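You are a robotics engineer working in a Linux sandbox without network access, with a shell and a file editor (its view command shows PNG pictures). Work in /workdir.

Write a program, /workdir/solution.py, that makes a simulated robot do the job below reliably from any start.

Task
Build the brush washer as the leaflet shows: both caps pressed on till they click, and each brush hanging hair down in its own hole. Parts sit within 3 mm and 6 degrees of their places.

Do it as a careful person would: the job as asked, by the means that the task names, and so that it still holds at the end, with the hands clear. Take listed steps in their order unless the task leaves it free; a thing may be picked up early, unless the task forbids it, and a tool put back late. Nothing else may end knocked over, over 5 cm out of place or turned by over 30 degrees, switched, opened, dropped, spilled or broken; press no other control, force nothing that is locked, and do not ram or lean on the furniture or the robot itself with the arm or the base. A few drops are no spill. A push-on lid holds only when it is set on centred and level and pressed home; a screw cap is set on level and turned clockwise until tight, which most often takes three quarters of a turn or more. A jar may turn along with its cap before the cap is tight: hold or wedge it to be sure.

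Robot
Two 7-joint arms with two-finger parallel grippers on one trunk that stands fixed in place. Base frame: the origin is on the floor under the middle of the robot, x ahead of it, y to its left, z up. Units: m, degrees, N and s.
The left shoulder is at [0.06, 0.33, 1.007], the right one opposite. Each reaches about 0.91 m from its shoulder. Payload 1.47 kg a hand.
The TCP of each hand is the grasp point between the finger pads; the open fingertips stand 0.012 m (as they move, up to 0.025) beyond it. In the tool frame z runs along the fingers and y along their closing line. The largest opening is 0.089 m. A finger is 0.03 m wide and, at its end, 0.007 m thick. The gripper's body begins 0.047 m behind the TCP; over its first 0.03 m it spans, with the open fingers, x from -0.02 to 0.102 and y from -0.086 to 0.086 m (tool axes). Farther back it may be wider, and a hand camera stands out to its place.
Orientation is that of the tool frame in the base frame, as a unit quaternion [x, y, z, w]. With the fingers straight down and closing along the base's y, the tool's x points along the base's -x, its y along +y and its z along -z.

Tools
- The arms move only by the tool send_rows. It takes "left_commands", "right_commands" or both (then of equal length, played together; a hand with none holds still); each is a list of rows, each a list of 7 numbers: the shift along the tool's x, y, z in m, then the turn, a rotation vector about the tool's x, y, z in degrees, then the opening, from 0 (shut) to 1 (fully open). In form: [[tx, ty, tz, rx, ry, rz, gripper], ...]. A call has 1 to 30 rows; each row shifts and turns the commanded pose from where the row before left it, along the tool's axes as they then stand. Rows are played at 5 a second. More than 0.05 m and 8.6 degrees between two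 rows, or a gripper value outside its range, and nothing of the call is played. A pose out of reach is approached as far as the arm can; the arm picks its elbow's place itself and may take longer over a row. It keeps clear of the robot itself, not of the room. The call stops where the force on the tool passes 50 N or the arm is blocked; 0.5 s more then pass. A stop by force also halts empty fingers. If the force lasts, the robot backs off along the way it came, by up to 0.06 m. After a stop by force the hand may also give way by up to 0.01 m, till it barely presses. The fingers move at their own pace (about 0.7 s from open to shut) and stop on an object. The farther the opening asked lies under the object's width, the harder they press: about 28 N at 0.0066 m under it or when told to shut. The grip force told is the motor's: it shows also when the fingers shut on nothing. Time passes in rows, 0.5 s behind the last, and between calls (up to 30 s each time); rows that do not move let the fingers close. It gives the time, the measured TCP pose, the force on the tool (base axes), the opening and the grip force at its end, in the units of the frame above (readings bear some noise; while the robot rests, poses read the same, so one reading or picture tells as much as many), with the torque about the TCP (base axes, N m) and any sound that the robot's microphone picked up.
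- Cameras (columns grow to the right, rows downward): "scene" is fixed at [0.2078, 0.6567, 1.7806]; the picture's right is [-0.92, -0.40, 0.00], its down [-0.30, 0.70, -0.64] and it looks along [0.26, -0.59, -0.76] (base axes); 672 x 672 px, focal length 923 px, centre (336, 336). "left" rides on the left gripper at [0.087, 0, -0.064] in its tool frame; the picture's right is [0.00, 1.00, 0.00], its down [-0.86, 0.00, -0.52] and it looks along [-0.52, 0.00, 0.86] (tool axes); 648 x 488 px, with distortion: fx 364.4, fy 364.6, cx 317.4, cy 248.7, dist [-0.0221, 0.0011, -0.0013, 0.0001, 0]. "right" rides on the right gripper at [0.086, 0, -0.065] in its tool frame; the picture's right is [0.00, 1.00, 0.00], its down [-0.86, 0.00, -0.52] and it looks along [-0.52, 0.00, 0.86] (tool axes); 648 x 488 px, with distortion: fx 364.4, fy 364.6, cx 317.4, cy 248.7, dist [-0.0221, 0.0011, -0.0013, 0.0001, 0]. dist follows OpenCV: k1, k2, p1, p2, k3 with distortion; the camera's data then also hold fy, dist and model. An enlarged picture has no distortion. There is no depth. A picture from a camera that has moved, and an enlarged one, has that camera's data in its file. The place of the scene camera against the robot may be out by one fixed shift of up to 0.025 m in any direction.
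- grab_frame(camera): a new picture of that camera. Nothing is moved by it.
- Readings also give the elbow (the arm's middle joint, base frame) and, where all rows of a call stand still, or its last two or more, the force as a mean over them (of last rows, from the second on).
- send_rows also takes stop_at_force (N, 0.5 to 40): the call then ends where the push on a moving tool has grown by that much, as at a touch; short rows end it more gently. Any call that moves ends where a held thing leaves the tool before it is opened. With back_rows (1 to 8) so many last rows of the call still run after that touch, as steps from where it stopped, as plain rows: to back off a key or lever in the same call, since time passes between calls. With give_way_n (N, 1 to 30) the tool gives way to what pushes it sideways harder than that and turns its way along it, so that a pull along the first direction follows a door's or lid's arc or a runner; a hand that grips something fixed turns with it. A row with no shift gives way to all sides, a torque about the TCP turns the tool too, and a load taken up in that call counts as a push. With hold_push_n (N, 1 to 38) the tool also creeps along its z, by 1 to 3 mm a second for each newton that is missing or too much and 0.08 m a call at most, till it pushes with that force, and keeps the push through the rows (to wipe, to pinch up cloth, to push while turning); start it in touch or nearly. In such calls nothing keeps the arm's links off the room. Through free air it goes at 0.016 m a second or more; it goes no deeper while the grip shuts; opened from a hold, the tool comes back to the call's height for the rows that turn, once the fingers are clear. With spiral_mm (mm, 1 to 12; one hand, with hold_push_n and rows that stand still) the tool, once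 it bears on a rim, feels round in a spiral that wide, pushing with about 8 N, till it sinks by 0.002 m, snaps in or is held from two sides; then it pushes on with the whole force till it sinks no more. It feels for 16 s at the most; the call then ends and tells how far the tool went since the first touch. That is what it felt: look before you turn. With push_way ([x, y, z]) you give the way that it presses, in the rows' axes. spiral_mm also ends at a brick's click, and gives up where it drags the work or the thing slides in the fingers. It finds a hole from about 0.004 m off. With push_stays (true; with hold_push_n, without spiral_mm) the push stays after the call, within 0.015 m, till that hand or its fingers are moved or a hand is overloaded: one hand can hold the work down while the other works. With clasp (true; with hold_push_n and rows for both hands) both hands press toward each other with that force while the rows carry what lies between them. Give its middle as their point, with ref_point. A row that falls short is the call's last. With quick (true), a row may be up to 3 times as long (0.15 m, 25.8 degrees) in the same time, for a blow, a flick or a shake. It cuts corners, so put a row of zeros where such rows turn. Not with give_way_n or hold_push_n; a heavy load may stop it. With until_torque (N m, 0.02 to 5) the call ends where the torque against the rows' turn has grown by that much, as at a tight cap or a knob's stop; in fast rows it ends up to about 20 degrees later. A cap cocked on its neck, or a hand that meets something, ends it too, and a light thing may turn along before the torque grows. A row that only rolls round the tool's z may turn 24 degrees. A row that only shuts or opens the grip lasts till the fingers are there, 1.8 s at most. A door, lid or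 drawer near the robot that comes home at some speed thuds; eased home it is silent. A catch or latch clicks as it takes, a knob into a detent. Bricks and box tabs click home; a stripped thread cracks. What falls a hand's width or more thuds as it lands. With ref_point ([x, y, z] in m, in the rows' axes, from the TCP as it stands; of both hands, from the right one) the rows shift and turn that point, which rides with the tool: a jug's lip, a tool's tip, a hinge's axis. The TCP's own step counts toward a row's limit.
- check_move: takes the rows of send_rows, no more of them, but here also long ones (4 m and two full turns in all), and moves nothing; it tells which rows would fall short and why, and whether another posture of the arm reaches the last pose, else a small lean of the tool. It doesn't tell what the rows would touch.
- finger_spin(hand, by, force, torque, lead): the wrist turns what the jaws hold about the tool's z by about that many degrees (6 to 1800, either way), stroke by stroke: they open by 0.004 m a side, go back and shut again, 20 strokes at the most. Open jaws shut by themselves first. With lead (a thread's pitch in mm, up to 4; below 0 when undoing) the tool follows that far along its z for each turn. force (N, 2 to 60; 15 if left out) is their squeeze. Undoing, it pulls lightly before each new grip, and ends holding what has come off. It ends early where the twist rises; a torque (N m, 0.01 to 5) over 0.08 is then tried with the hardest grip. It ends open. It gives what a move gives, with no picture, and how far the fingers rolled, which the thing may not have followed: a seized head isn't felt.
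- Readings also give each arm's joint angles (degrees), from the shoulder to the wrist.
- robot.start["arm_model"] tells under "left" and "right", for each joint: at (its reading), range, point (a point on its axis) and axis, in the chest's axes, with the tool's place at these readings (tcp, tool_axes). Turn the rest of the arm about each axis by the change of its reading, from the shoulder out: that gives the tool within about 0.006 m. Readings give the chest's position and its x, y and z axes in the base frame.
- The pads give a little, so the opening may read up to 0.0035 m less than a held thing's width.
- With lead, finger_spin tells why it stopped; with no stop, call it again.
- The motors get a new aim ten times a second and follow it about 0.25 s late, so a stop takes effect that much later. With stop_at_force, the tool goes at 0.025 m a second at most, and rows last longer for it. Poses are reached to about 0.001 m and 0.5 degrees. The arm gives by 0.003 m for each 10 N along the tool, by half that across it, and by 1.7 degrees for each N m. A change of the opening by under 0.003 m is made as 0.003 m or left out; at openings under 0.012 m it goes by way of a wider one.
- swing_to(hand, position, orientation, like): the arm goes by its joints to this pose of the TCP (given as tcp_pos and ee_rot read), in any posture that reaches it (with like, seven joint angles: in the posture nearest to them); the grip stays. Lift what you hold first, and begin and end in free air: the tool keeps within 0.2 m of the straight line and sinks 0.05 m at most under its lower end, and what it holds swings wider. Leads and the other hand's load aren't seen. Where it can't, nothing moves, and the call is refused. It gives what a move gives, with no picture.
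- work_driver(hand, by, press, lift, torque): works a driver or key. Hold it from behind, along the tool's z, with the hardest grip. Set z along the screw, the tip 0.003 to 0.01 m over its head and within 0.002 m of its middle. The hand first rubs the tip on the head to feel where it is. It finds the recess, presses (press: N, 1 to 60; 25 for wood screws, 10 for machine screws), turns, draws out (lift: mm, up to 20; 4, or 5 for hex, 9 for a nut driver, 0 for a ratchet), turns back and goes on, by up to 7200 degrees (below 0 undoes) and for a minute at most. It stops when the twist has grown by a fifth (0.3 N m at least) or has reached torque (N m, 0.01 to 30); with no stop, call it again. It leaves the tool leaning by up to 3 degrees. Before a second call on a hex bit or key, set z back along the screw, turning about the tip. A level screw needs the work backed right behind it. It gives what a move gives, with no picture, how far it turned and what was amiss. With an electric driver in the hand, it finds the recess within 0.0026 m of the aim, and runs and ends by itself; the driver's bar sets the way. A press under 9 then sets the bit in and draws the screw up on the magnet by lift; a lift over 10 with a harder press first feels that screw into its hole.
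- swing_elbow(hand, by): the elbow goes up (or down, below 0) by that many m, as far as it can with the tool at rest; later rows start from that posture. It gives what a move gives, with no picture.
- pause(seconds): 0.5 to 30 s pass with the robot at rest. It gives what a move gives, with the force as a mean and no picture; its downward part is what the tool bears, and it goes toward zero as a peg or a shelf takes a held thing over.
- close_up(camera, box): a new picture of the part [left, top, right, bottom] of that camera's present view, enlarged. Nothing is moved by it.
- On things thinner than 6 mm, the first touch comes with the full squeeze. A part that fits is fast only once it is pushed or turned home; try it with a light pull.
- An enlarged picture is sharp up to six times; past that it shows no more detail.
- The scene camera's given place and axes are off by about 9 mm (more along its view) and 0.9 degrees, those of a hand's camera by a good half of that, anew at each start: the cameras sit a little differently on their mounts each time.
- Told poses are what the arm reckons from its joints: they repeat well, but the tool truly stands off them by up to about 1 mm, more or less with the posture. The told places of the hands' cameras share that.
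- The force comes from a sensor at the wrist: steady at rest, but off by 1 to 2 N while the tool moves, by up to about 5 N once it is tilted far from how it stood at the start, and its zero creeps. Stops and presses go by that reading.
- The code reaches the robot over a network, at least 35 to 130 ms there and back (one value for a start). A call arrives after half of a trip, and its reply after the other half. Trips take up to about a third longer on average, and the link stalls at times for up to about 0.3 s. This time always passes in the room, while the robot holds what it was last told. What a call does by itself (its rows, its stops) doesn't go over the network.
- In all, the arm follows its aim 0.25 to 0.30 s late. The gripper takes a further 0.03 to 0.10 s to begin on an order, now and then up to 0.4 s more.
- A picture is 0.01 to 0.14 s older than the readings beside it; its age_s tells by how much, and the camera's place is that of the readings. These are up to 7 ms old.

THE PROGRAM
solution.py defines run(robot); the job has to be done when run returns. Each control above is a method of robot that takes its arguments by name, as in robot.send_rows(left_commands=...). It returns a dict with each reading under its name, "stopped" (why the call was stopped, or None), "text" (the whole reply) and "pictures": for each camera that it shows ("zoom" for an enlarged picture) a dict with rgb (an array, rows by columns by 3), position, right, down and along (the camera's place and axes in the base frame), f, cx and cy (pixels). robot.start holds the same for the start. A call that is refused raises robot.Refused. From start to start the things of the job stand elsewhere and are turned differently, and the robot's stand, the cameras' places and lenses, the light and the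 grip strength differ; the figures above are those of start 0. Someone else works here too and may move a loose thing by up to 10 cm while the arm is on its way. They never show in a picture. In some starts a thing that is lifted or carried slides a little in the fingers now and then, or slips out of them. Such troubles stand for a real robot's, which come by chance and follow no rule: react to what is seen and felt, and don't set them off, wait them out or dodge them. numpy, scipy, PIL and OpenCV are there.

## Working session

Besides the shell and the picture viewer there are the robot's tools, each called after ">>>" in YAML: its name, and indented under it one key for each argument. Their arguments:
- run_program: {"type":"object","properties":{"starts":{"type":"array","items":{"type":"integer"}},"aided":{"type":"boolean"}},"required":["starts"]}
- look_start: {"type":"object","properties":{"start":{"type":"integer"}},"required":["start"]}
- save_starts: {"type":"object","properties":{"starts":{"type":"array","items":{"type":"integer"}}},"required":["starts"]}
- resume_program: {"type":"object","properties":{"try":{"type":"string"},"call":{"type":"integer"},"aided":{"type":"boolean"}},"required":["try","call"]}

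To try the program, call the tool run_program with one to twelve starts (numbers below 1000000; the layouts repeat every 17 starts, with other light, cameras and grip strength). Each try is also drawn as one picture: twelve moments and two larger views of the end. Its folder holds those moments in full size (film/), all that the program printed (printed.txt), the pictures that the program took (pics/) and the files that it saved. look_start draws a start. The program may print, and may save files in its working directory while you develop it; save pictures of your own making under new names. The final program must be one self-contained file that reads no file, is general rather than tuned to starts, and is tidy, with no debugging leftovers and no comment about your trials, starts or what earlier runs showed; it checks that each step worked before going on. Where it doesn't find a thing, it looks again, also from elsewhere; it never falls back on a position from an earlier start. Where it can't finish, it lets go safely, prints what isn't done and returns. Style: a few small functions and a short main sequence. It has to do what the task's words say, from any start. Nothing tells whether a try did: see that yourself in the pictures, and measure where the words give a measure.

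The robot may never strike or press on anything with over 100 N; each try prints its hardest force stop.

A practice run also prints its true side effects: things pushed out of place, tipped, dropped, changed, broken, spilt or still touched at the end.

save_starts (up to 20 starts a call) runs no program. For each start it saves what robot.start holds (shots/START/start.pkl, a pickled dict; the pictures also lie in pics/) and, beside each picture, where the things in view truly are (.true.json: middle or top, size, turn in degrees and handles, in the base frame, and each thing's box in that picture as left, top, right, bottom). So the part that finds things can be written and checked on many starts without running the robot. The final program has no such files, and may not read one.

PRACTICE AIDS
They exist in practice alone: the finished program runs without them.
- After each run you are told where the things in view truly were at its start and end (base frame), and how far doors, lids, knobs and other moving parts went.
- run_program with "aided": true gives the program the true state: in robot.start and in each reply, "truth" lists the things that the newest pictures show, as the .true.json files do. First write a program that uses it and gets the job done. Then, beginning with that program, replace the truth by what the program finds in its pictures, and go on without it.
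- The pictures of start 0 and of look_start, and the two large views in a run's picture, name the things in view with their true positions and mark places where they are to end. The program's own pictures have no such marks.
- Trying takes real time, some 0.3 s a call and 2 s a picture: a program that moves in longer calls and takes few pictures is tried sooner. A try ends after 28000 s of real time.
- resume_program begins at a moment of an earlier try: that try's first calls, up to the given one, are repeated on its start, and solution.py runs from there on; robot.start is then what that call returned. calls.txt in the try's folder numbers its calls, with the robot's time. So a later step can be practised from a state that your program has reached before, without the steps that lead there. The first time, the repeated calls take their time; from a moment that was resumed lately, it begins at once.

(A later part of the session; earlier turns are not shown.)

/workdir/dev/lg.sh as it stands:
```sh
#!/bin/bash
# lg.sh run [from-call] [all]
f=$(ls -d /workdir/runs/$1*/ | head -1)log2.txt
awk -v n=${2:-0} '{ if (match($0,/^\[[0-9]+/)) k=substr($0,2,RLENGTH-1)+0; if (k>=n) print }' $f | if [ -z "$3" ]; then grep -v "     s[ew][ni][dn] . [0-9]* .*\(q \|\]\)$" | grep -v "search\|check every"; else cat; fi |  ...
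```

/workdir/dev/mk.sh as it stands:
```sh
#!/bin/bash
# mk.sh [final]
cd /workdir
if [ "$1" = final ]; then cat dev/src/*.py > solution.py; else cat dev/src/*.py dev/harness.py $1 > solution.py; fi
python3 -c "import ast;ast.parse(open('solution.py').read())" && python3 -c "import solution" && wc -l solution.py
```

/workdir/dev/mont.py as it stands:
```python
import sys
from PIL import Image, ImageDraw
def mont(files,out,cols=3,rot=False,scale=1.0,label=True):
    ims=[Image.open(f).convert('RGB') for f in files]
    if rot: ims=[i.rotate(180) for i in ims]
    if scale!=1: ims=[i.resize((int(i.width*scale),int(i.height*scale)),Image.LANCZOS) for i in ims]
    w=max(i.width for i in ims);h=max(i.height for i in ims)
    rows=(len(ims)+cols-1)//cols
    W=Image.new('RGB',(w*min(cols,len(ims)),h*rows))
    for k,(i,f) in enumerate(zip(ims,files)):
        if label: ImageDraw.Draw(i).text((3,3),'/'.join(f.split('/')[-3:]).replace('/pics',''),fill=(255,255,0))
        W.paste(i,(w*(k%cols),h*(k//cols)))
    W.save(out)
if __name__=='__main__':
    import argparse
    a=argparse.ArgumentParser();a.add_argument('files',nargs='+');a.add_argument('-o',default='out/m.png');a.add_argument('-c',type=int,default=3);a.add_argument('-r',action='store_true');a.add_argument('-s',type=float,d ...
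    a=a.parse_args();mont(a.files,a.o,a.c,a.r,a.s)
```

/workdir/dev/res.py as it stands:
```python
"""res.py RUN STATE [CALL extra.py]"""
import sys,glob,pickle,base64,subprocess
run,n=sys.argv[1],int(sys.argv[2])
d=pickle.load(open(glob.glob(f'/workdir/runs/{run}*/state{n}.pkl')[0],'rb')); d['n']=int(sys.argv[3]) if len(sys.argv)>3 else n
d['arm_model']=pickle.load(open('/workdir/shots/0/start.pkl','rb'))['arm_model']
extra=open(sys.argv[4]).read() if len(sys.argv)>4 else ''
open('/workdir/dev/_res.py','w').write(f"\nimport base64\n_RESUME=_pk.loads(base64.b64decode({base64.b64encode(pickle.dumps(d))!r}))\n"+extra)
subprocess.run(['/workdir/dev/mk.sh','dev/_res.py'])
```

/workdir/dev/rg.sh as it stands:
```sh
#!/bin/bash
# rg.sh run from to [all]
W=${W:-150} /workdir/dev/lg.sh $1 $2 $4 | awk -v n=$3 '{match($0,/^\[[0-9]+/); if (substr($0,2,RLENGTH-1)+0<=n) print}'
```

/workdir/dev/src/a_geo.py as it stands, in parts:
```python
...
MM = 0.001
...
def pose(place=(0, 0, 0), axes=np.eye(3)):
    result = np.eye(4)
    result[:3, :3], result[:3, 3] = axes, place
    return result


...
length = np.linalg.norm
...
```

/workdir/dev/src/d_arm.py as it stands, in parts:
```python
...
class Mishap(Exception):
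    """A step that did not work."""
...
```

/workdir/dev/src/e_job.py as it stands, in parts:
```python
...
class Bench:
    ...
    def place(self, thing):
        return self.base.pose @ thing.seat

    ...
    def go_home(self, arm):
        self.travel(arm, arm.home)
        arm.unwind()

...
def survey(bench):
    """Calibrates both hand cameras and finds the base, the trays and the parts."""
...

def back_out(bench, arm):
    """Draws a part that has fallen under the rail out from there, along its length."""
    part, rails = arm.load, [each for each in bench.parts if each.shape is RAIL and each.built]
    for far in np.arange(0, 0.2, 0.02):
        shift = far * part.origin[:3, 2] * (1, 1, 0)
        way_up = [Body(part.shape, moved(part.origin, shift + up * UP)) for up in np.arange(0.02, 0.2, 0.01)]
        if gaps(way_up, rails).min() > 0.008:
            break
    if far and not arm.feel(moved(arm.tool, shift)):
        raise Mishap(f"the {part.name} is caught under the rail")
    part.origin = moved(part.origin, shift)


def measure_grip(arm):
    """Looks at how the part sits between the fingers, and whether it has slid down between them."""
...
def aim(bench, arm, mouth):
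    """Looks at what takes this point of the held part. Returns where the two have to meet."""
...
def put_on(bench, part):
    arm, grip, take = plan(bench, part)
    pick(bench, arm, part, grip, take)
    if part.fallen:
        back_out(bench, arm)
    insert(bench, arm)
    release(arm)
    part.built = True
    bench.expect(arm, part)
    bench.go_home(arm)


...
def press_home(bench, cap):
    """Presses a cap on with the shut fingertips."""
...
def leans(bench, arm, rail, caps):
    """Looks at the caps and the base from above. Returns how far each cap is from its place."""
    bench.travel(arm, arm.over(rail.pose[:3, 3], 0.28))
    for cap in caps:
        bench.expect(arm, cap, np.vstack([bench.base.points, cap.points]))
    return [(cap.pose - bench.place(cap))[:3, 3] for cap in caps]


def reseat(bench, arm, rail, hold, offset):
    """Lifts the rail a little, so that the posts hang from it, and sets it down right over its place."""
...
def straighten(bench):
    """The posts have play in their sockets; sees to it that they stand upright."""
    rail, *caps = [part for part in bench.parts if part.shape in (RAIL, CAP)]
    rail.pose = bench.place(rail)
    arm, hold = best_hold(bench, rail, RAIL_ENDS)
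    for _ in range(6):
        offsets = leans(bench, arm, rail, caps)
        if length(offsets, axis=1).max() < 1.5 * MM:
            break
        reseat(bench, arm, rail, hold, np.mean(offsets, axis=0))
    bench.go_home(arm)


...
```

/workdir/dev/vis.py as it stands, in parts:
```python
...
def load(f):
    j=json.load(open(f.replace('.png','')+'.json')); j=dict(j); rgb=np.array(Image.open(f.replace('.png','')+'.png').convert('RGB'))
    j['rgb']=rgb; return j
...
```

```bash
cd /workdir && cat > /tmp/e1.py <<'E'
import sys; sys.path.insert(0,'/workdir/dev'); from ed import *
sub('e',('''    if part.fallen:
        back_out(bench, arm)
''','''    back_out(bench, arm)
'''),('''    for _ in range(6):
        offsets = leans(bench, arm, rail, caps)
        if length(offsets, axis=1).max() < 1.5 * MM:
            break
        reseat(bench, arm, rail, hold, np.mean(offsets, axis=0))
    bench.go_home(arm)
''','''    for limit in np.linspace(1, 2.2, 9) * MM:
        offsets = leans(bench, arm, rail, caps)
        if length(offsets, axis=1).max() < limit:
            return bench.go_home(arm)
        reseat(bench, arm, rail, hold, np.mean(offsets, axis=0))
    raise Mishap("the posts may still lean")
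'''))
E
python3 /tmp/e1.py
cat > dev/fail.py <<'E'

# ======== forced mishaps with a load (practice only)
_FAILED=set()
_ins1=insert
def insert(bench, arm):
    n=arm.load.name
    if n not in _FAILED and n in ('pot','sieve','post','rail','cap','teal brush'):
        _FAILED.add(n); aim(bench, arm, arm.load.mouths[0]); measure_grip(arm); raise Mishap('forced '+n)
    return _ins1(bench, arm)
E
cat > /tmp/x148.py <<'E'
_b1=build
def build(bench, part):
    if part.name=='pink brush': part.fallen=True; part.mishaps=1; part.pose=pose((.64,-.17,.79))
    return _b1(bench, part)
E
grep -n "" runs/038_start148/calls.txt | sed -n 652,660p | cut -c1-80; W=170 dev/rg.sh 038_start148 650 657 all | cut -c1-120; python3 dev/res.py 038_start148 634 656 /tmp/x148.py
```

```text
652:652 960.1 s send_rows
653:653 961.5 s send_rows
654:654 965.7 s send_rows
655:655 966.7 s send_rows
656:656 971.9 s swing_to
657:657 975.8 s send_rows
658:658 977.4 s send_rows
659:659 978.4 s pause
660:660 978.5 s close_up
[650 958s] send r 1 [ 603.2 -67. 1085.9] F [0.2, -0.5, 0.9] w 0.0 23 q 
[650 958s] MISHAP the pink brush slipped out of the fingers
[651 959s] send r 1 [ 603.2 -67. 1086. ] F [0.2, -0.6, 0.8] w 10.1 0 q 
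[652 960s] send r 1 [ 603.2 -67. 1086. ] F [0.2, -0.3, 1.0] w 10.1 0 q 
[653 962s] send r 1 [ 603.2 -67. 1086. ] F [0.4, -0.5, 0.9] w 88.7 0 q 
[654 966s] send r 13 [ 419.6 -450. 1144.4] F [0.2, 0.3, 1.1] w 88.7 0 q [-7, -43, -12, 135, 1, 57, -19]
[655 967s] send r 2 [ 420.5 -450. 1100.3] F [0.1, 0.0, 0.8] w 88.7 0 q 
[656 972s] swin r 0 [ 419.6 -449.8 1099.4] F [-0.2, 0.2, 0.5] w 88.7 0 q [-126, 74, 138, 138, -56, 78, 25]
[657 976s] send r 12 [ 587. -87.1 1099.8] F [-0.1, 0.1, 1.0] w 88.7 0 q [-62, 32, 103, 108, -46, 53, 30]
1324 solution.py
```

>>> resume_program:
  try: "038_start148"
  call: 656
  aided: true

```text
start 148: the program ran to its end; ended at 1166 s after 138 calls; force stops 0; side effects: none; picture: runs/041_start148/film.png
truly, at the start (base frame, m): washer base middle [0.626, -0.142, 0.774], turned -89.0 degrees; rinsing pot middle [0.61, 0.19, 0.792], turned -87.0 degrees; pot sieve middle [0.614, 0.1, 0.801], turned -87.0 degrees; washer post middle [0.7, 0.199, 0.845], turned -87.0 degrees; washer post middle [0.703, 0.139, 0.845], turned -87.0 degrees; brush rail middle [0.714, -0.442, 0.769], turned -95.0 degrees; orange brush middle [0.623, -0.436, 0.778], turned -5.0 degrees; teal brush middle [0.667, -0.44, 0.778], turned -5.0 degrees; pink brush middle [0.579, -0.432, 0.778], turned -5.0 degrees; post cap middle [0.706, 0.049, 0.772], turned -87.0 degrees; post cap middle [0.651, 0.047, 0.772], turned -87.0 degrees; blank sheet middle [0.63, -0.66, 0.76], its own corners [[0.549, -0.583, 0.761], [0.561, -0.748, 0.761], [0.71, -0.737, 0.761], [0.699, -0.573, 0.761]], 100% lying open
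truly, at the end (base frame, m): washer base middle [0.626, -0.142, 0.774], turned -89.0 degrees; rinsing pot middle [0.596, -0.142, 0.8], turned -95.0 degrees; pot sieve middle [0.596, -0.143, 0.813], turned -92.0 degrees; washer post middle [0.664, -0.236, 0.853], turned -30.0 degrees; washer post middle [0.66, -0.046, 0.853], turned -101.0 degrees; brush rail middle [0.662, -0.142, 0.918], turned -89.0 degrees; orange brush middle [0.662, -0.095, 0.9], turned 8.0 degrees; teal brush middle [0.664, -0.141, 0.9], turned 9.0 degrees; pink brush middle [0.665, -0.191, 0.9], turned -116.0 degrees; post cap middle [0.664, -0.236, 0.931], turned -90.0 degrees; hanging part tray middle [0.646, -0.437, 0.768], turned -95.0 degrees
truly, parts that move: brush drawer slides from 0 (shut) to 300 (open) mm: 0 at the start, 0 to 0 on the way, 0 at the end; mixing flap turns from 0 (shut) to 180 (open) degrees: 180 at the start, 180 to 180 on the way, 180 at the end
```

```bash
cd /workdir; grep -E "PLAN|MISHAP|FINAL|LEAN|TRI" runs/041_start148/log2.txt | cut -c1-130; grep -A16 "PLAN pink" runs/041_start148/log2.txt | tail -8 | cut -c1-110; dev/mk.sh dev/fail.py
```

```text
[679 999s] TRI pink brush 0.77 at [ 706.3 -130.   794. ] axis [-0.78, -0.63, -0.07] err [-0.2 -1.5  2.5] tilt 94 2.4s
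[679 999s] TRI pink brush 0.36 at [ 574.6 -235.   790. ] axis [0.78, 0.62, -0.04] err [3.5 2.2 1.9] tilt 94 2.1s
[682 1008s] PLAN pink brush right grip [0] head 219 roll -0.00 ext 0.406 crowd 1.0; head -9 roll -0.00 ext 0.353 crowd 0.3; 3.1s
[717 1070s] FINAL before pot0.9 sie0.1 pos1.0 pos0.5 rai1.0 cap0.9 cap190.1 ora2.1 tea0.9 pin1.2
[723 1078s] LEAN left [-0.5  0.1] | [-2.9 -0. ] |
[742 1103s] LEAN left [-1.6  0.2] | [-2.7  2.3] |
[761 1128s] LEAN left [-1.1 -0.4] | [-1.1  0.5] |
[764 1134s] FINAL after  pot0.7 sie0.3 pos0.6 pos0.6 rai0.9 cap0.3 cap0.7 ora2.2 tea2.0 pin2.6
[693 1034s]     send r 1 [ 595.3 -218.3  801. ] F [0.5, 0.8, 3.7] w 11.6 28 q 
[694 1035s]     send r 2 [ 594.8 -218.8  819.8] F [-0.1, 0.5, 1.0] w 11.6 28 q 
[695 1039s]     send r 20 [ 517.4 -280.6  818.6] F [-0.5, 0.1, 0.6] w 11.6 27 q [-118, -12, 124, 140, 53, 25, 
[695 1039s] VANT pink brush [-40. 100.   0.]
[696 1045s]     send r 26 [ 605.9  -88.  1085.5] F [0.0, 0.1, 1.0] w 11.6 28 q [-113, 2, 148, 124, -104, 44, 1
[697 1046s]     send r 1 [ 607.2  -87.4 1084.7] F [0.0, 0.1, 0.9] w 11.6 28 q 
[699 1047s]   see base 0.34 at [ 626.5 -142.9  760. ] moved [ 0.  -0.2  0. ] [-0. -0.  0.] err [ 0.5 -0.9  0. 
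[699 1047s]   see rail 0.82 at [ 660.9 -142.6  913. ] moved [-1.6 -0.6  0. ] [-0.  -0.   0.3] err [-0.1 -1.6  
1326 solution.py
```

>>> run_program:
  starts: [167,168]
  aided: true

```text
start 167: the program ran to its end; ended at 2485 s after 1671 calls; force stops 0; side effects: none; picture: runs/042_start167/film.png
truly, at the start (base frame, m): washer base middle [0.592, 0.006, 0.774], turned -98.0 degrees; rinsing pot middle [0.56, 0.354, 0.792], turned -87.0 degrees; pot sieve middle [0.565, 0.264, 0.801], turned -87.0 degrees; washer post middle [0.65, 0.364, 0.845], turned -87.0 degrees; washer post middle [0.653, 0.305, 0.845], turned -87.0 degrees; brush rail middle [0.666, -0.261, 0.769], turned -88.0 degrees; orange brush middle [0.575, -0.266, 0.778], turned 2.0 degrees; teal brush middle [0.619, -0.265, 0.778], turned 2.0 degrees; pink brush middle [0.531, -0.268, 0.778], turned 2.0 degrees; post cap middle [0.658, 0.215, 0.772], turned -87.0 degrees; post cap middle [0.603, 0.212, 0.772], turned -87.0 degrees; washer part tray middle [0.598, 0.291, 0.77], turned -87.0 degrees; hanging part tray middle [0.6, -0.263, 0.768], turned -88.0 degrees
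truly, at the end (base frame, m): washer base middle [0.592, 0.006, 0.774], turned -98.0 degrees; rinsing pot middle [0.562, 0.009, 0.8], turned -102.0 degrees; pot sieve middle [0.598, -0.12, 0.782], turned -179.0 degrees; washer post middle [0.65, 0.364, 0.845], turned -87.0 degrees; washer post middle [0.653, 0.305, 0.845], turned -87.0 degrees; brush rail middle [0.666, -0.261, 0.769], turned -88.0 degrees; orange brush middle [0.575, -0.266, 0.778], turned 2.0 degrees; teal brush middle [0.619, -0.265, 0.778], turned 2.0 degrees; pink brush middle [0.531, -0.268, 0.778], turned 2.0 degrees; post cap middle [0.658, 0.215, 0.772], turned -87.0 degrees; post cap middle [0.603, 0.212, 0.772], turned -87.0 degrees; blank sheet middle [0.58, -0.51, 0.76], its own corners [[0.499, -0.433, 0.761], [0.511, -0.598, 0.761], [0.66, -0.587, 0.761], [0.649, -0.423, 0.761]], 100% lying open; washer part tray middle [0.598, 0.291, 0.77], turned -87.0 degrees; hanging part tray middle [0.6, -0.263, 0.768], turned -88.0 degrees
truly, parts that move: brush drawer slides from 0 (shut) to 300 (open) mm: 0 at the start, 0 to 0 on the way, 0 at the end; mixing flap turns from 0 (shut) to 180 (open) degrees: 180 at the start, 180 to 180 on the way, 180 at the end
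Trying again: forced pot.
Trying again: forced sieve.
Trying again: the sieve slipped out of the fingers.
Trying again: the sieve is nowhere to be seen.
Trying again: the sieve is nowhere to be seen.
Trying again: the sieve is nowhere to be seen.
Trying again: the sieve is nowhere to be seen.
Stopped: the sieve could not be put on. Not done: ['sieve', 'post', 'post', 'rail', 'cap', 'cap', 'orange brush', 'teal brush', 'pink brush']

start 168: the program ran to its end; ended at 1947 s after 1265 calls; force stops 0; side effects: none; picture: runs/042_start168/film.png
truly, at the start (base frame, m): washer base middle [0.645, 0.007, 0.774], turned -84.0 degrees; rinsing pot middle [0.622, 0.351, 0.792], turned -90.0 degrees; pot sieve middle [0.621, 0.261, 0.801], turned -90.0 degrees; washer post middle [0.712, 0.355, 0.845], turned -90.0 degrees; washer post middle [0.712, 0.295, 0.845], turned -90.0 degrees; brush rail middle [0.72, -0.278, 0.769], turned -90.0 degrees; orange brush middle [0.629, -0.28, 0.778], turned 0.0 degrees; teal brush middle [0.673, -0.28, 0.778], turned 0.0 degrees; pink brush middle [0.585, -0.281, 0.778], turned 0.0 degrees; post cap middle [0.711, 0.205, 0.772], turned -90.0 degrees; post cap middle [0.656, 0.206, 0.772], turned -90.0 degrees; blank sheet middle [0.63, -0.51, 0.76], its own corners [[0.549, -0.433, 0.761], [0.561, -0.598, 0.761], [0.71, -0.587, 0.761], [0.699, -0.423, 0.761]], 100% lying open
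truly, at the end (base frame, m): washer base middle [0.645, 0.007, 0.774], turned -84.0 degrees; rinsing pot middle [0.615, 0.004, 0.8], turned -84.0 degrees; pot sieve middle [0.615, 0.005, 0.813], turned -84.0 degrees; washer post middle [0.671, 0.104, 0.854], turned -96.0 degrees; washer post middle [0.691, -0.089, 0.854], turned -87.0 degrees; brush rail middle [0.679, -0.001, 0.928], turned -83.0 degrees; orange brush middle [0.629, -0.28, 0.778], turned 0.0 degrees; teal brush middle [0.673, -0.28, 0.778], turned 0.0 degrees; pink brush middle [0.585, -0.281, 0.778], turned 0.0 degrees; post cap middle [0.713, 0.202, 0.772], turned -100.0 degrees; post cap middle [0.691, -0.095, 0.931], turned -102.0 degrees; blank sheet middle [0.63, -0.51, 0.76], its own corners [[0.549, -0.433, 0.761], [0.561, -0.598, 0.761], [0.71, -0.587, 0.761], [0.699, -0.423, 0.761]], 100% lying open; hanging part tray middle [0.654, -0.278, 0.768], turned -90.0 degrees; washer part tray middle [0.656, 0.286, 0.77], turned -90.0 degrees
truly, parts that move: brush drawer slides from 0 (shut) to 300 (open) mm: 0 at the start, 0 to 0 on the way, 0 at the end; mixing flap turns from 0 (shut) to 180 (open) degrees: 180 at the start, 180 to 180 on the way, 180 at the end
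Trying again: forced pot.
Trying again: the pot slipped out of the fingers.
Trying again: forced sieve.
Trying again: forced post.
Trying again: the post is not where it should be.
Trying again: forced rail.
Trying again: forced cap.
Trying again: the post is not in its place.
Trying again: the post is not in its place.
Trying again: the post is not in its place.
Trying again: the post is not in its place.
Trying again: the post is not in its place.
Trying again: the post is not in its place.
Stopped: the cap could not be put on. Not done: ['cap', 'orange brush', 'teal brush', 'pink brush']
```

```bash
cd /workdir; grep -E "MISHAP|PLAN" runs/042_start168/log2.txt | cut -c1-140 | head -24
```

```text
[143 163s] PLAN pot left grip [0] head -4 roll -0.00 ext 0.372 crowd 0.0; head -24 roll 0.00 ext 0.453 crowd 0.0; 2.3s
[161 198s] MISHAP forced pot
[183 227s] PLAN pot left grip [0] head -9 roll -0.00 ext 0.372 crowd 0.0; head -24 roll -0.00 ext 0.453 crowd 0.0; 3.2s
[196 254s] MISHAP the pot slipped out of the fingers
[254 345s] PLAN pot left grip [0] head -19 roll -0.01 ext 0.382 crowd 0.0; head -24 roll -0.00 ext 0.453 crowd 0.0; 3.5s
[287 399s] PLAN sieve left grip [0] head -30 roll -0.00 ext 0.379 crowd 0.0; head -24 roll 0.00 ext 0.447 crowd 1.7; 1.5s
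[305 427s] MISHAP forced sieve
[327 460s] PLAN sieve left grip [0] head -30 roll 0.00 ext 0.379 crowd 0.0; head -24 roll 0.00 ext 0.446 crowd 1.7; 1.5s
[361 511s] PLAN post left grip [0] head -15 roll 0.00 ext 0.457 crowd 0.7; head -23 roll 0.00 ext 0.557 crowd 0.0; 6.6s
[379 549s] MISHAP forced post
[379 549s] MISHAP the left arm has no free way
[416 591s] PLAN post right grip [0] head 15 roll 0.00 ext 0.459 crowd 0.0; head 21 roll 0.00 ext 0.477 crowd 0.0; 14.1s
[449 643s] PLAN post left grip [0] head -0 roll -0.00 ext 0.454 crowd 0.0; head -9 roll 0.00 ext 0.455 crowd 0.0; 5.8s
[453 656s] MISHAP the post is not where it should be
[467 674s] PLAN post left grip [0] head -0 roll -0.00 ext 0.454 crowd 0.0; head -9 roll 0.00 ext 0.455 crowd 0.0; 7.5s
[500 723s] PLAN rail right grip [2] head 90 roll 0.00 ext 0.588 crowd 3.0; head 96 roll -0.00 ext 0.612 crowd 0.0; 2.2s
[518 756s] MISHAP forced rail
[540 791s] PLAN rail right grip [2] head 90 roll -0.00 ext 0.588 crowd 3.0; head 96 roll -0.00 ext 0.612 crowd 0.0; 2.2s
[581 850s] PLAN cap right grip [0] head 31 roll 0.00 ext 0.575 crowd 2.5; head 21 roll 0.00 ext 0.446 crowd 0.4; 4.1s
[599 886s] MISHAP forced cap
[621 924s] PLAN cap right grip [0] head 28 roll 0.00 ext 0.577 crowd 2.4; head 21 roll 0.00 ext 0.447 crowd 0.4; 6.1s
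[673 1010s] PLAN cap left grip [0] head -18 roll 0.00 ext 0.438 crowd 2.4; head -9 roll 0.00 ext 0.425 crowd 0.5; 3.4s
[715 1069s] MISHAP the post is not in its place
[737 1108s] PLAN cap left grip [0] head -15 roll 0.00 ext 0.438 crowd 2.5; head -9 roll 0.00 ext 0.425 crowd 0.5; 5.2s
```

```bash
cd /workdir && W=170 dev/rg.sh 042_start168 551 578 all | cut -c1-150 | sed 's/ q .*heard/ heard/; s/ q \[.*//'; ls runs/042_start168 | grep -E "^v5[5-7]"
```

```text
[551 815s] send r 1 [ 720.1 -258.8 794.5] F [0.7, -0.6, -1.1] w 30.0 28 q 
[552 816s] send r 2 [ 720.2 -258.8 814.8] F [0.5, -0.9, -1.8] w 30.0 28 q 
[552 816s] VANT rail [-40. -20. 0.]
[553 820s] send r 12 [639.6 8.7 988.2] F [0.8, -0.9, -1.5] w 30.0 28
[554 821s] send r 1 [639.5 8.5 989.2] F [0.3, -0.8, -1.3] w 30.0 28 q 
[556 822s] see base 0.67 at [645. 6.7 760. ] moved [-0.1 -0.2 0. ] [0. 0. 0.1] err [-0. -0.3 0. ] tilt 0
[556 822s] see post 0.65 at [671.1 104.5 774.1] moved [-0. -0.3 0.1] [-0.5 0.2 -0. ] err [ 1.3 -0.8 0.6] tilt 0
[556 822s] VANT rail [ -40. -140. 0.]
[557 824s] send r 5 [ 638. -112. 988.2] F [0.6, -1.1, -1.5] w 30.0 28 q 
[558 825s] send r 1 [ 639.3 -111.3 989.1] F [0.5, -0.5, -1.3] w 30.0 28 q 
[560 826s] see base 0.75 at [645.5 7.2 760. ] moved [0.5 0.5 0. ] [-0. -0. 0.2] err [0.5 0.2 0. ] tilt 0
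[560 826s] see post 0.57 at [691.4 -83.9 774.1] moved [ 0.2 -0.4 0.1] [-0.6 -1.1 0. ] err [ 0.9 -0.1 0.6] tilt 1
[562 827s] held rail 0.81 at [-32.2 0.3 15.4] moved [-0.6 0.4 -0.9] [0. 0.4 0. ] err [ 0.4 -0.1 0.8] tilt 0
[563 830s] send r 5 [679.5 31.8 989. ] F [1.0, -0.6, -1.2] w 30.0 28 q 
[564 832s] send r 1 [678.2 32.8 978.2] F [0.7, -0.4, -1.3] w 30.0 28 q 
[565 833s] send r 1 [679.7 32.7 974.4] F [0.6, -0.8, -1.9] w 30.0 28 q 
[566 834s] send r 1 [678.1 32.1 971.8] F [0.7, -1.0, -1.2] w 30.0 28 q 
[567 834s] send r 1 [679.6 32.6 968.4] F [0.5, -0.7, -1.7] w 30.0 28 q 
[568 836s] send r 2 [679. 32.1 961. ] F [0.6, -0.7, -1.6] w 30.0 28 q 
[569 836s] send r 1 [675.7 32.9 961.1] F [0.4, -0.9, -1.3] w 30.0 28 q 
[570 837s] send r 1 [675.8 33. 958.8] F [0.4, -0.6, -1.1] w 30.0 28 q 
[571 838s] send r 2 [676.1 33.1 951.1] F [0.5, -0.6, -1.2] w 30.0 28 q 
[572 839s] send r 1 [678.9 29.5 952. ] F [0.3, -0.7, -1.9] w 30.0 28 q 
[573 840s] send r 3 [679.1 30.7 943.5] F [0.9, -0.8, -0.4] w 30.0 28 q stopped in row 3 (right hand): 
[574 842s] send r 1 [679. 30.8 943.5] F [1.0, -0.9, -0.6] w 40.0 0 q 
[575 843s] send r 3 [ 678.9 30.1 1019.3] F [1.0, -1.2, -1.1] w 40.0 0 q 
[576 844s] send r 1 [ 678.2 30.8 1018.4] F [1.1, -0.9, -1.2] w 88.8 0 q 
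[578 845s] see base 0.61 at [644.4 6.5 760. ] moved [-1. -0.6 -0. ] [-0. -0. -0.] err [-0.6 -0.5 0. ] tilt 0
[578 845s] see rail 0.68 at [682. 11.6 913. ] moved [1.8 1.3 0. ] [-0. -0. -0.] err [ 1. -0.4 0. ] tilt 1
v556_base.jpg
v556_post.jpg
v560_base.jpg
v560_post.jpg
v562_rail.jpg
v578_base.jpg
v578_rail.jpg
```

```bash
cd /workdir && W=170 dev/rg.sh 042_start168 594 602 all | cut -c1-150 | sed 's/ q .*heard/ heard/; s/ q \[.*//'; echo ...; W=170 dev/rg.sh 042_start168 634 692 all | cut -c1-150 | sed 's/ q .*heard/ heard/; s/ q \[.*//' | grep -v "w 88"
```

```text
[594 882s] send r 14 [ 683.4 -148. 1001.9] F [1.6, -0.6, -0.6] w 20.0 27
[595 883s] send r 1 [ 684.4 -145.7 986.6] F [1.3, -0.2, -0.7] w 20.0 28 q 
[597 884s] see base 0.65 at [645.8 6.5 760. ] moved [ 1.4 -0.1 0. ] [ 0. -0. 0.] err [ 0.8 -0.5 0. ] tilt 0
[597 884s] see post 0.65 at [691.1 -84.3 774.1] moved [-0.4 -0. 0.1] [-0.8 0.1 0. ] err [ 0.3 -0.2 0.6] tilt 1
[599 886s] held cap 0.76 at [-16.3 0.3 26.4] moved [-0.7 0.3 0.8] [-0.1 0.3 -0.1] err [ 0.2 -0.9 -1.4] tilt 0
[599 886s] MISHAP forced cap
[600 889s] send r 10 [ 650. 200.8 1003.1] F [1.4, -0.5, -0.7] w 20.0 28
[601 897s] send r 5 [650.7 200. 834.7] F [1.4, -0.4, -1.0] w 20.0 28 q 
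[602 898s] send r 1 [650.2 200.9 828.2] F [1.3, 0.0, -1.0] w 20.0 28 q 
...
[634 959s] send r 14 [ 684.6 -144.9 1002.6] F [1.1, -0.7, -1.1] w 19.7 28
[635 961s] send r 1 [ 685.2 -148.5 987.2] F [1.3, -0.3, -0.7] w 19.7 28 q 
[637 962s] see base 0.62 at [645.4 6.5 760. ] moved [-0.4 0. 0. ] [-0. -0. 0.] err [ 0.4 -0.5 0. ] tilt 0
[637 962s] see post 0.56 at [691. -84.2 774.1] moved [-0.2 -0. 0.1] [-0.4 -0.1 0. ] err [-0.2 -0.7 0.6] tilt 0
[639 964s] held cap 0.69 at [-16.7 0.3 26.2] moved [-0.8 0.3 0.5] [-0.1 0.4 -0.1] err [-0.4 -0.3 -1.1] tilt 0
[640 965s] send r 3 [685.8 -86. 987.1] F [1.5, -0.4, -1.4] w 19.7 28 q 
[641 966s] send r 1 [683.3 -84.3 975.7] F [1.2, -0.4, -1.4] w 19.7 28 q 
[642 967s] send r 1 [685. -85.3 971.2] F [1.2, -0.2, -0.9] w 19.7 28 q 
[643 968s] send r 1 [685. -85.5 968.8] F [1.5, -0.5, -1.0] w 19.7 28 q 
[644 969s] send r 1 [684.4 -85.9 965.4] F [1.2, -0.1, -1.1] w 19.7 28 q 
[645 970s] send r 2 [684.8 -85.7 957.5] F [0.9, -0.6, -1.2] w 19.7 28 q 
[646 970s] send r 1 [684.8 -85.1 958. ] F [1.2, 0.1, -1.2] w 19.7 28 q 
[647 972s] send r 2 [685.6 -85.8 954.2] F [1.1, -0.3, -0.2] w 19.7 28 q stopped in row 2 (right hand): 
[648 973s] send r 1 [685.2 -86.1 953.7] F [0.8, -0.2, -1.3] w 35.6 0 q 
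[649 974s] send r 3 [ 684.7 -86.2 1028.9] F [1.5, -0.4, -1.2] w 35.6 0 q 
[652 976s] see base 0.72 at [645.6 6.7 760. ] moved [ 0.2 0.2 -0. ] [ 0. -0. -0.] err [ 0.6 -0.3 0. ] tilt 0
[652 976s] see cap 0.66 at [689.3 -81.7 923. ] moved [-2.1 2.3 0. ] [-0. 0. -2.9] err [-0.7 -0.7 -2. ] tilt 3
[656 988s] send r 13 [ 684.2 -84.8 1098.9] F [1.0, -0.6, -0.9] w 35.6 0
[657 992s] send r 2 [ 682.7 -85.3 1027.3] F [1.5, -0.1, -0.9] w 35.6 0 q 
[659 993s] see base 0.91 at [645.3 6.5 760. ] moved [-0.3 -0.1 0. ] [ 0. -0. -0.] err [ 0.3 -0.5 0. ] tilt 0
[659 993s] see cap 0.74 at [689.2 -81.9 923. ] moved [-1.9 2.3 0. ] [-0. 0. 3.1] err [-0.8 -0.9 -2. ] tilt 3
[660 994s] send r 1 [ 683. -85.3 1027.6] F [1.2, -0.4, -1.0] w 0.0 22 q 
[661 997s] send r 2 [682.5 -83.2 986.9] F [1.3, -0.6, -0.9] w 0.0 23 q 
[662 998s] send r 1 [683.1 -84.1 977.5] F [1.3, 0.2, -0.8] w 0.0 23 q 
[663 999s] send r 3 [682.5 -84.5 968.5] F [1.2, -0.2, 0.1] w 0.0 22 q stopped in row 3 (right hand): 
[664 1000s] send r 1 [683. -84. 968.2] F [1.1, -0.8, 4.6] w 0.0 22 q 
[665 1000s] send r 1 [683.3 -83.7 968. ] F [1.2, -1.3, 9.7] w 0.0 22 q 
[666 1001s] send r 1 [683.6 -83.6 967.6] F [1.5, -1.6, 14.4] w 0.0 22 q 
[667 1002s] send r 1 [684. -84.1 967.1] F [0.9, -3.0, 18.2] w 0.0 22 heard: snap
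[668 1003s] send r 1 [683.3 -85.1 967.5] F [1.4, -1.7, 4.0] w 0.0 22 q 
[669 1004s] send r 2 [ 682.4 -84.9 1024.5] F [1.4, -0.2, -1.3] w 0.0 23 q 
[672 1010s] ===== cap
[673 1010s] check every row is in reach
[673 1010s] PLAN cap left grip [0] head -18 roll 0.00 ext 0.438 crowd 2.4; head -9 roll 0.00 ext 0.425 crowd 0.5; 3.4s
[674 1016s] send l 11 [ 704.7 206.5 1100.5] F [0.5, 1.2, -0.6] w 35.9 0
[675 1025s] send l 6 [704.9 207.6 893.4] F [0.8, 0.5, -0.8] w 35.9 0 q 
[677 1026s] see cap 0.84 at [711.1 204.6 764. ] moved [-0.1 -0.2 -0. ] [-0. -0. 1.5] err [ 0.1 -0.4 -0. ] tilt 0
[678 1030s] send l 2 [705. 206.4 823.1] F [0.9, 0.2, -0.8] w 35.9 0 q 
[680 1031s] see cap 0.73 at [711. 204.7 764. ] moved [-0.1 0.1 -0. ] [ 0. -0. 0.] err [ 0. -0.3 -0. ] tilt 0
[681 1032s] send l 1 [704.3 207.1 816.8] F [0.6, 0.5, -0.8] w 35.9 0 q 
[682 1033s] send l 1 [704.4 206.6 812.2] F [0.9, 0.6, -0.5] w 35.9 0 q 
[683 1034s] send l 4 [704.2 206.5 793.1] F [0.3, 0.5, -0.7] w 35.9 0 q 
[684 1035s] send l 1 [704.2 206.6 793. ] F [0.7, 0.6, -0.8] w 19.7 28 q 
[685 1036s] send l 2 [704.1 206.6 813.4] F [1.0, 0.3, -0.6] w 19.7 28 q 
[685 1036s] VANT cap [ 0. 60. 0.]
[686 1038s] send l 7 [664. 166.5 986.9] F [0.6, 0.5, -0.7] w 19.7 28
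[687 1039s] send l 1 [664.6 165.5 987. ] F [1.0, 0.4, -0.9] w 19.7 28 q 
[689 1040s] see base 0.40 at [645. 6.8 760. ] moved [-0.4 0.3 0. ] [0. 0. 0.] err [-0. -0.2 0. ] tilt 0
[689 1040s] see post 0.27 at [671. 105.2 774. ] moved [ 0.3 0.1 -0. ] [-1.3 1.4 -0. ] err [ 2. 2.9 -0.5] tilt 1
[690 1043s] send l 7 [ 610.6 24.8 1079.7] F [0.4, 0.7, -0.3] w 19.7 28
[691 1044s] send l 1 [ 611.4 25.1 1079.9] F [0.6, 0.9, -0.4] w 19.7 28 q 
```

```bash
cd /workdir && python3 dev/mont.py runs/042_start168/v659_cap.jpg runs/042_start168/v689_post.jpg runs/042_start168/v689_base.jpg $(ls runs/042_start168/v69[2-9]_base.jpg | head -1) -c 2 -s 0.7 -o out/a.png; W=170 dev/rg.sh 042_start168 667 672 all | cut -c1-150
```

```text
[667 1002s] send r 1 [684. -84.1 967.1] F [0.9, -3.0, 18.2] w 0.0 22 q heard: snap
[668 1003s] send r 1 [683.3 -85.1 967.5] F [1.4, -1.7, 4.0] w 0.0 22 q 
[669 1004s] send r 2 [ 682.4 -84.9 1024.5] F [1.4, -0.2, -1.3] w 0.0 23 q 
[670 1005s] send r 1 [ 682.7 -84.8 1024.3] F [1.0, -0.1, -1.3] w 88.8 0 q 
[671 1009s] send r 14 [ 419.8 -449.8 1098.4] F [0.4, -0.1, -0.3] w 88.8 0 q [-128, 73, 137, 138, -54, 76, 24]
[672 1010s] send r 1 [ 420.7 -450.2 1100.5] F [0.5, 0.0, -0.4] w 88.8 0 q 
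[672 1010s] ===== cap
```

View /workdir/out/a.png

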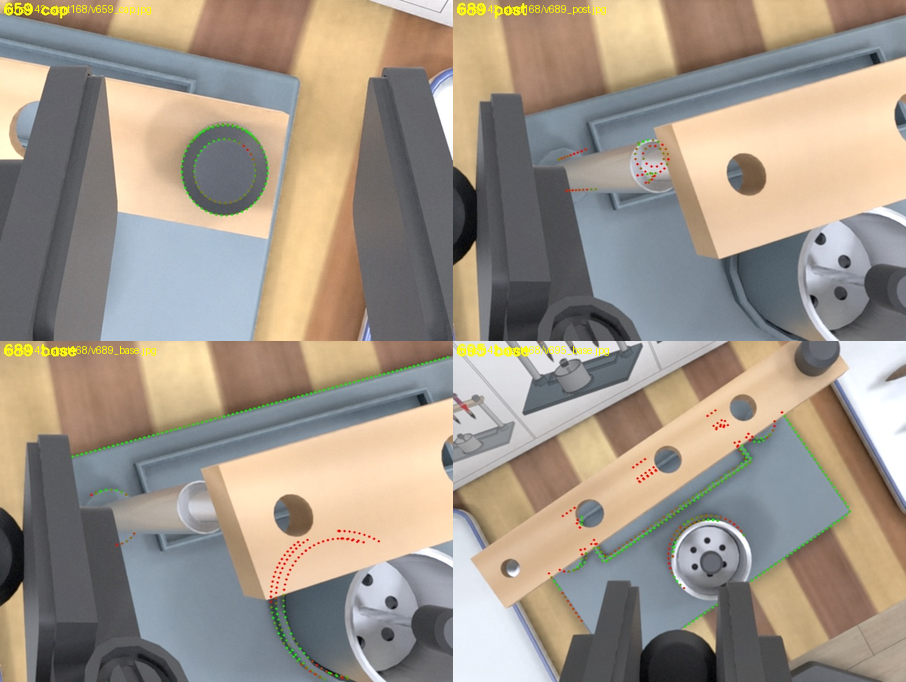

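```bash
cd /workdir; W=170 dev/rg.sh 042_start168 652 657 all | cut -c1-120; ls runs/042_start168/state*; cat > dev/x168.py <<'E'
def _show(bench,label):
    T=bench.arms[0].robot.grab_frame(camera='scene')['truth']
    print(label,*[f"{t['name'][-4:]} {(np.array(t['centre'])*1e3).round().astype(int).tolist()} t{t['tilt']};" for t in T if t['name'] in ('brush rail','washer post','post cap') and t['centre'][2]>.8])
def _run0(robot):
    bench=Bench(robot); survey(bench); cap=bench.parts[5]; cap.built=True; cap.pose=bench.place(cap)
    _show(bench,'before'); press_home(bench,cap); _show(bench,'after')
E
python3 dev/res.py 042_start168 580 655 dev/x168.py
```

```text
[652 976s] see base 0.72 at [645.6 6.7 760. ] moved [ 0.2 0.2 -0. ] [ 0. -0. -0.] err [ 0.6 -0.3 0. ] tilt 0
[652 976s] see cap 0.66 at [689.3 -81.7 923. ] moved [-2.1 2.3 0. ] [-0. 0. -2.9] err [-0.7 -0.7 -2. ] tilt 3
[653 980s] send r 14 [ 420.4 -450.6 1100.8] F [0.8, -0.3, -0.9] w 88.8 0 q [-145, 60, 141, 140, -39, 62, 12]
[654 981s] send r 1 [ 420.2 -449.8 1099.9] F [0.4, 0.1, -0.5] w 88.8 0 q 
[655 982s] swin r 0 [ 420.1 -449.5 1099.8] F [0.7, 0.0, -0.2] w 88.8 0 q [-126, 74, 138, 137, -55, 78, 25]
[656 988s] send r 13 [ 684.2 -84.8 1098.9] F [1.0, -0.6, -0.9] w 35.6 0 q [-45, 36, 84, 100, -67, 41, 44]
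[657 992s] send r 2 [ 682.7 -85.3 1027.3] F [1.5, -0.1, -0.9] w 35.6 0 q 
runs/042_start168/state142.pkl
runs/042_start168/state286.pkl
runs/042_start168/state360.pkl
runs/042_start168/state448.pkl
runs/042_start168/state499.pkl
runs/042_start168/state580.pkl
runs/042_start168/state672.pkl
1326 solution.py
```

>>> resume_program:
  try: "042_start168"
  call: 655
  aided: true

```text
start 168: the program ran to its end; ended at 1010 s after 22 calls; force stops 0; side effects: none; picture: runs/043_start168/film.png
truly, at the start (base frame, m): washer base middle [0.645, 0.007, 0.774], turned -84.0 degrees; rinsing pot middle [0.622, 0.351, 0.792], turned -90.0 degrees; pot sieve middle [0.621, 0.261, 0.801], turned -90.0 degrees; washer post middle [0.712, 0.355, 0.845], turned -90.0 degrees; washer post middle [0.712, 0.295, 0.845], turned -90.0 degrees; brush rail middle [0.72, -0.278, 0.769], turned -90.0 degrees; orange brush middle [0.629, -0.28, 0.778], turned 0.0 degrees; teal brush middle [0.673, -0.28, 0.778], turned 0.0 degrees; pink brush middle [0.585, -0.281, 0.778], turned 0.0 degrees; post cap middle [0.711, 0.205, 0.772], turned -90.0 degrees; post cap middle [0.656, 0.206, 0.772], turned -90.0 degrees; blank sheet middle [0.63, -0.51, 0.76], its own corners [[0.549, -0.433, 0.761], [0.561, -0.598, 0.761], [0.71, -0.587, 0.761], [0.699, -0.423, 0.761]], 100% lying open
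truly, at the end (base frame, m): washer base middle [0.645, 0.007, 0.774], turned -84.0 degrees; rinsing pot middle [0.615, 0.004, 0.8], turned -84.0 degrees; pot sieve middle [0.615, 0.005, 0.813], turned -84.0 degrees; washer post middle [0.671, 0.099, 0.854], turned -97.0 degrees; washer post middle [0.691, -0.089, 0.854], turned -87.0 degrees; brush rail middle [0.677, -0.001, 0.928], turned -82.0 degrees; orange brush middle [0.629, -0.28, 0.778], turned 0.0 degrees; teal brush middle [0.673, -0.28, 0.778], turned 0.0 degrees; pink brush middle [0.585, -0.281, 0.778], turned 0.0 degrees; post cap middle [0.711, 0.205, 0.772], turned -90.0 degrees; post cap middle [0.69, -0.095, 0.931], turned -101.0 degrees; blank sheet middle [0.63, -0.51, 0.76], its own corners [[0.549, -0.433, 0.761], [0.561, -0.598, 0.761], [0.71, -0.587, 0.761], [0.699, -0.423, 0.761]], 100% lying open; hanging part tray middle [0.654, -0.278, 0.768], turned -90.0 degrees; washer part tray middle [0.656, 0.286, 0.77], turned -90.0 degrees
truly, parts that move: brush drawer slides from 0 (shut) to 300 (open) mm: 0 at the start, 0 to 0 on the way, 0 at the end; mixing flap turns from 0 (shut) to 180 (open) degrees: 180 at the start, 180 to 180 on the way, 180 at the end
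before post [670, 107, 853] t1; post [690, -82, 853] t1; rail [677, 12, 928] t7;  cap [690, -81, 933] t3;
after post [671, 99, 854] t5; post [691, -89, 854] t5; rail [677, -1, 928] t6;  cap [690, -95, 931] t5;
```

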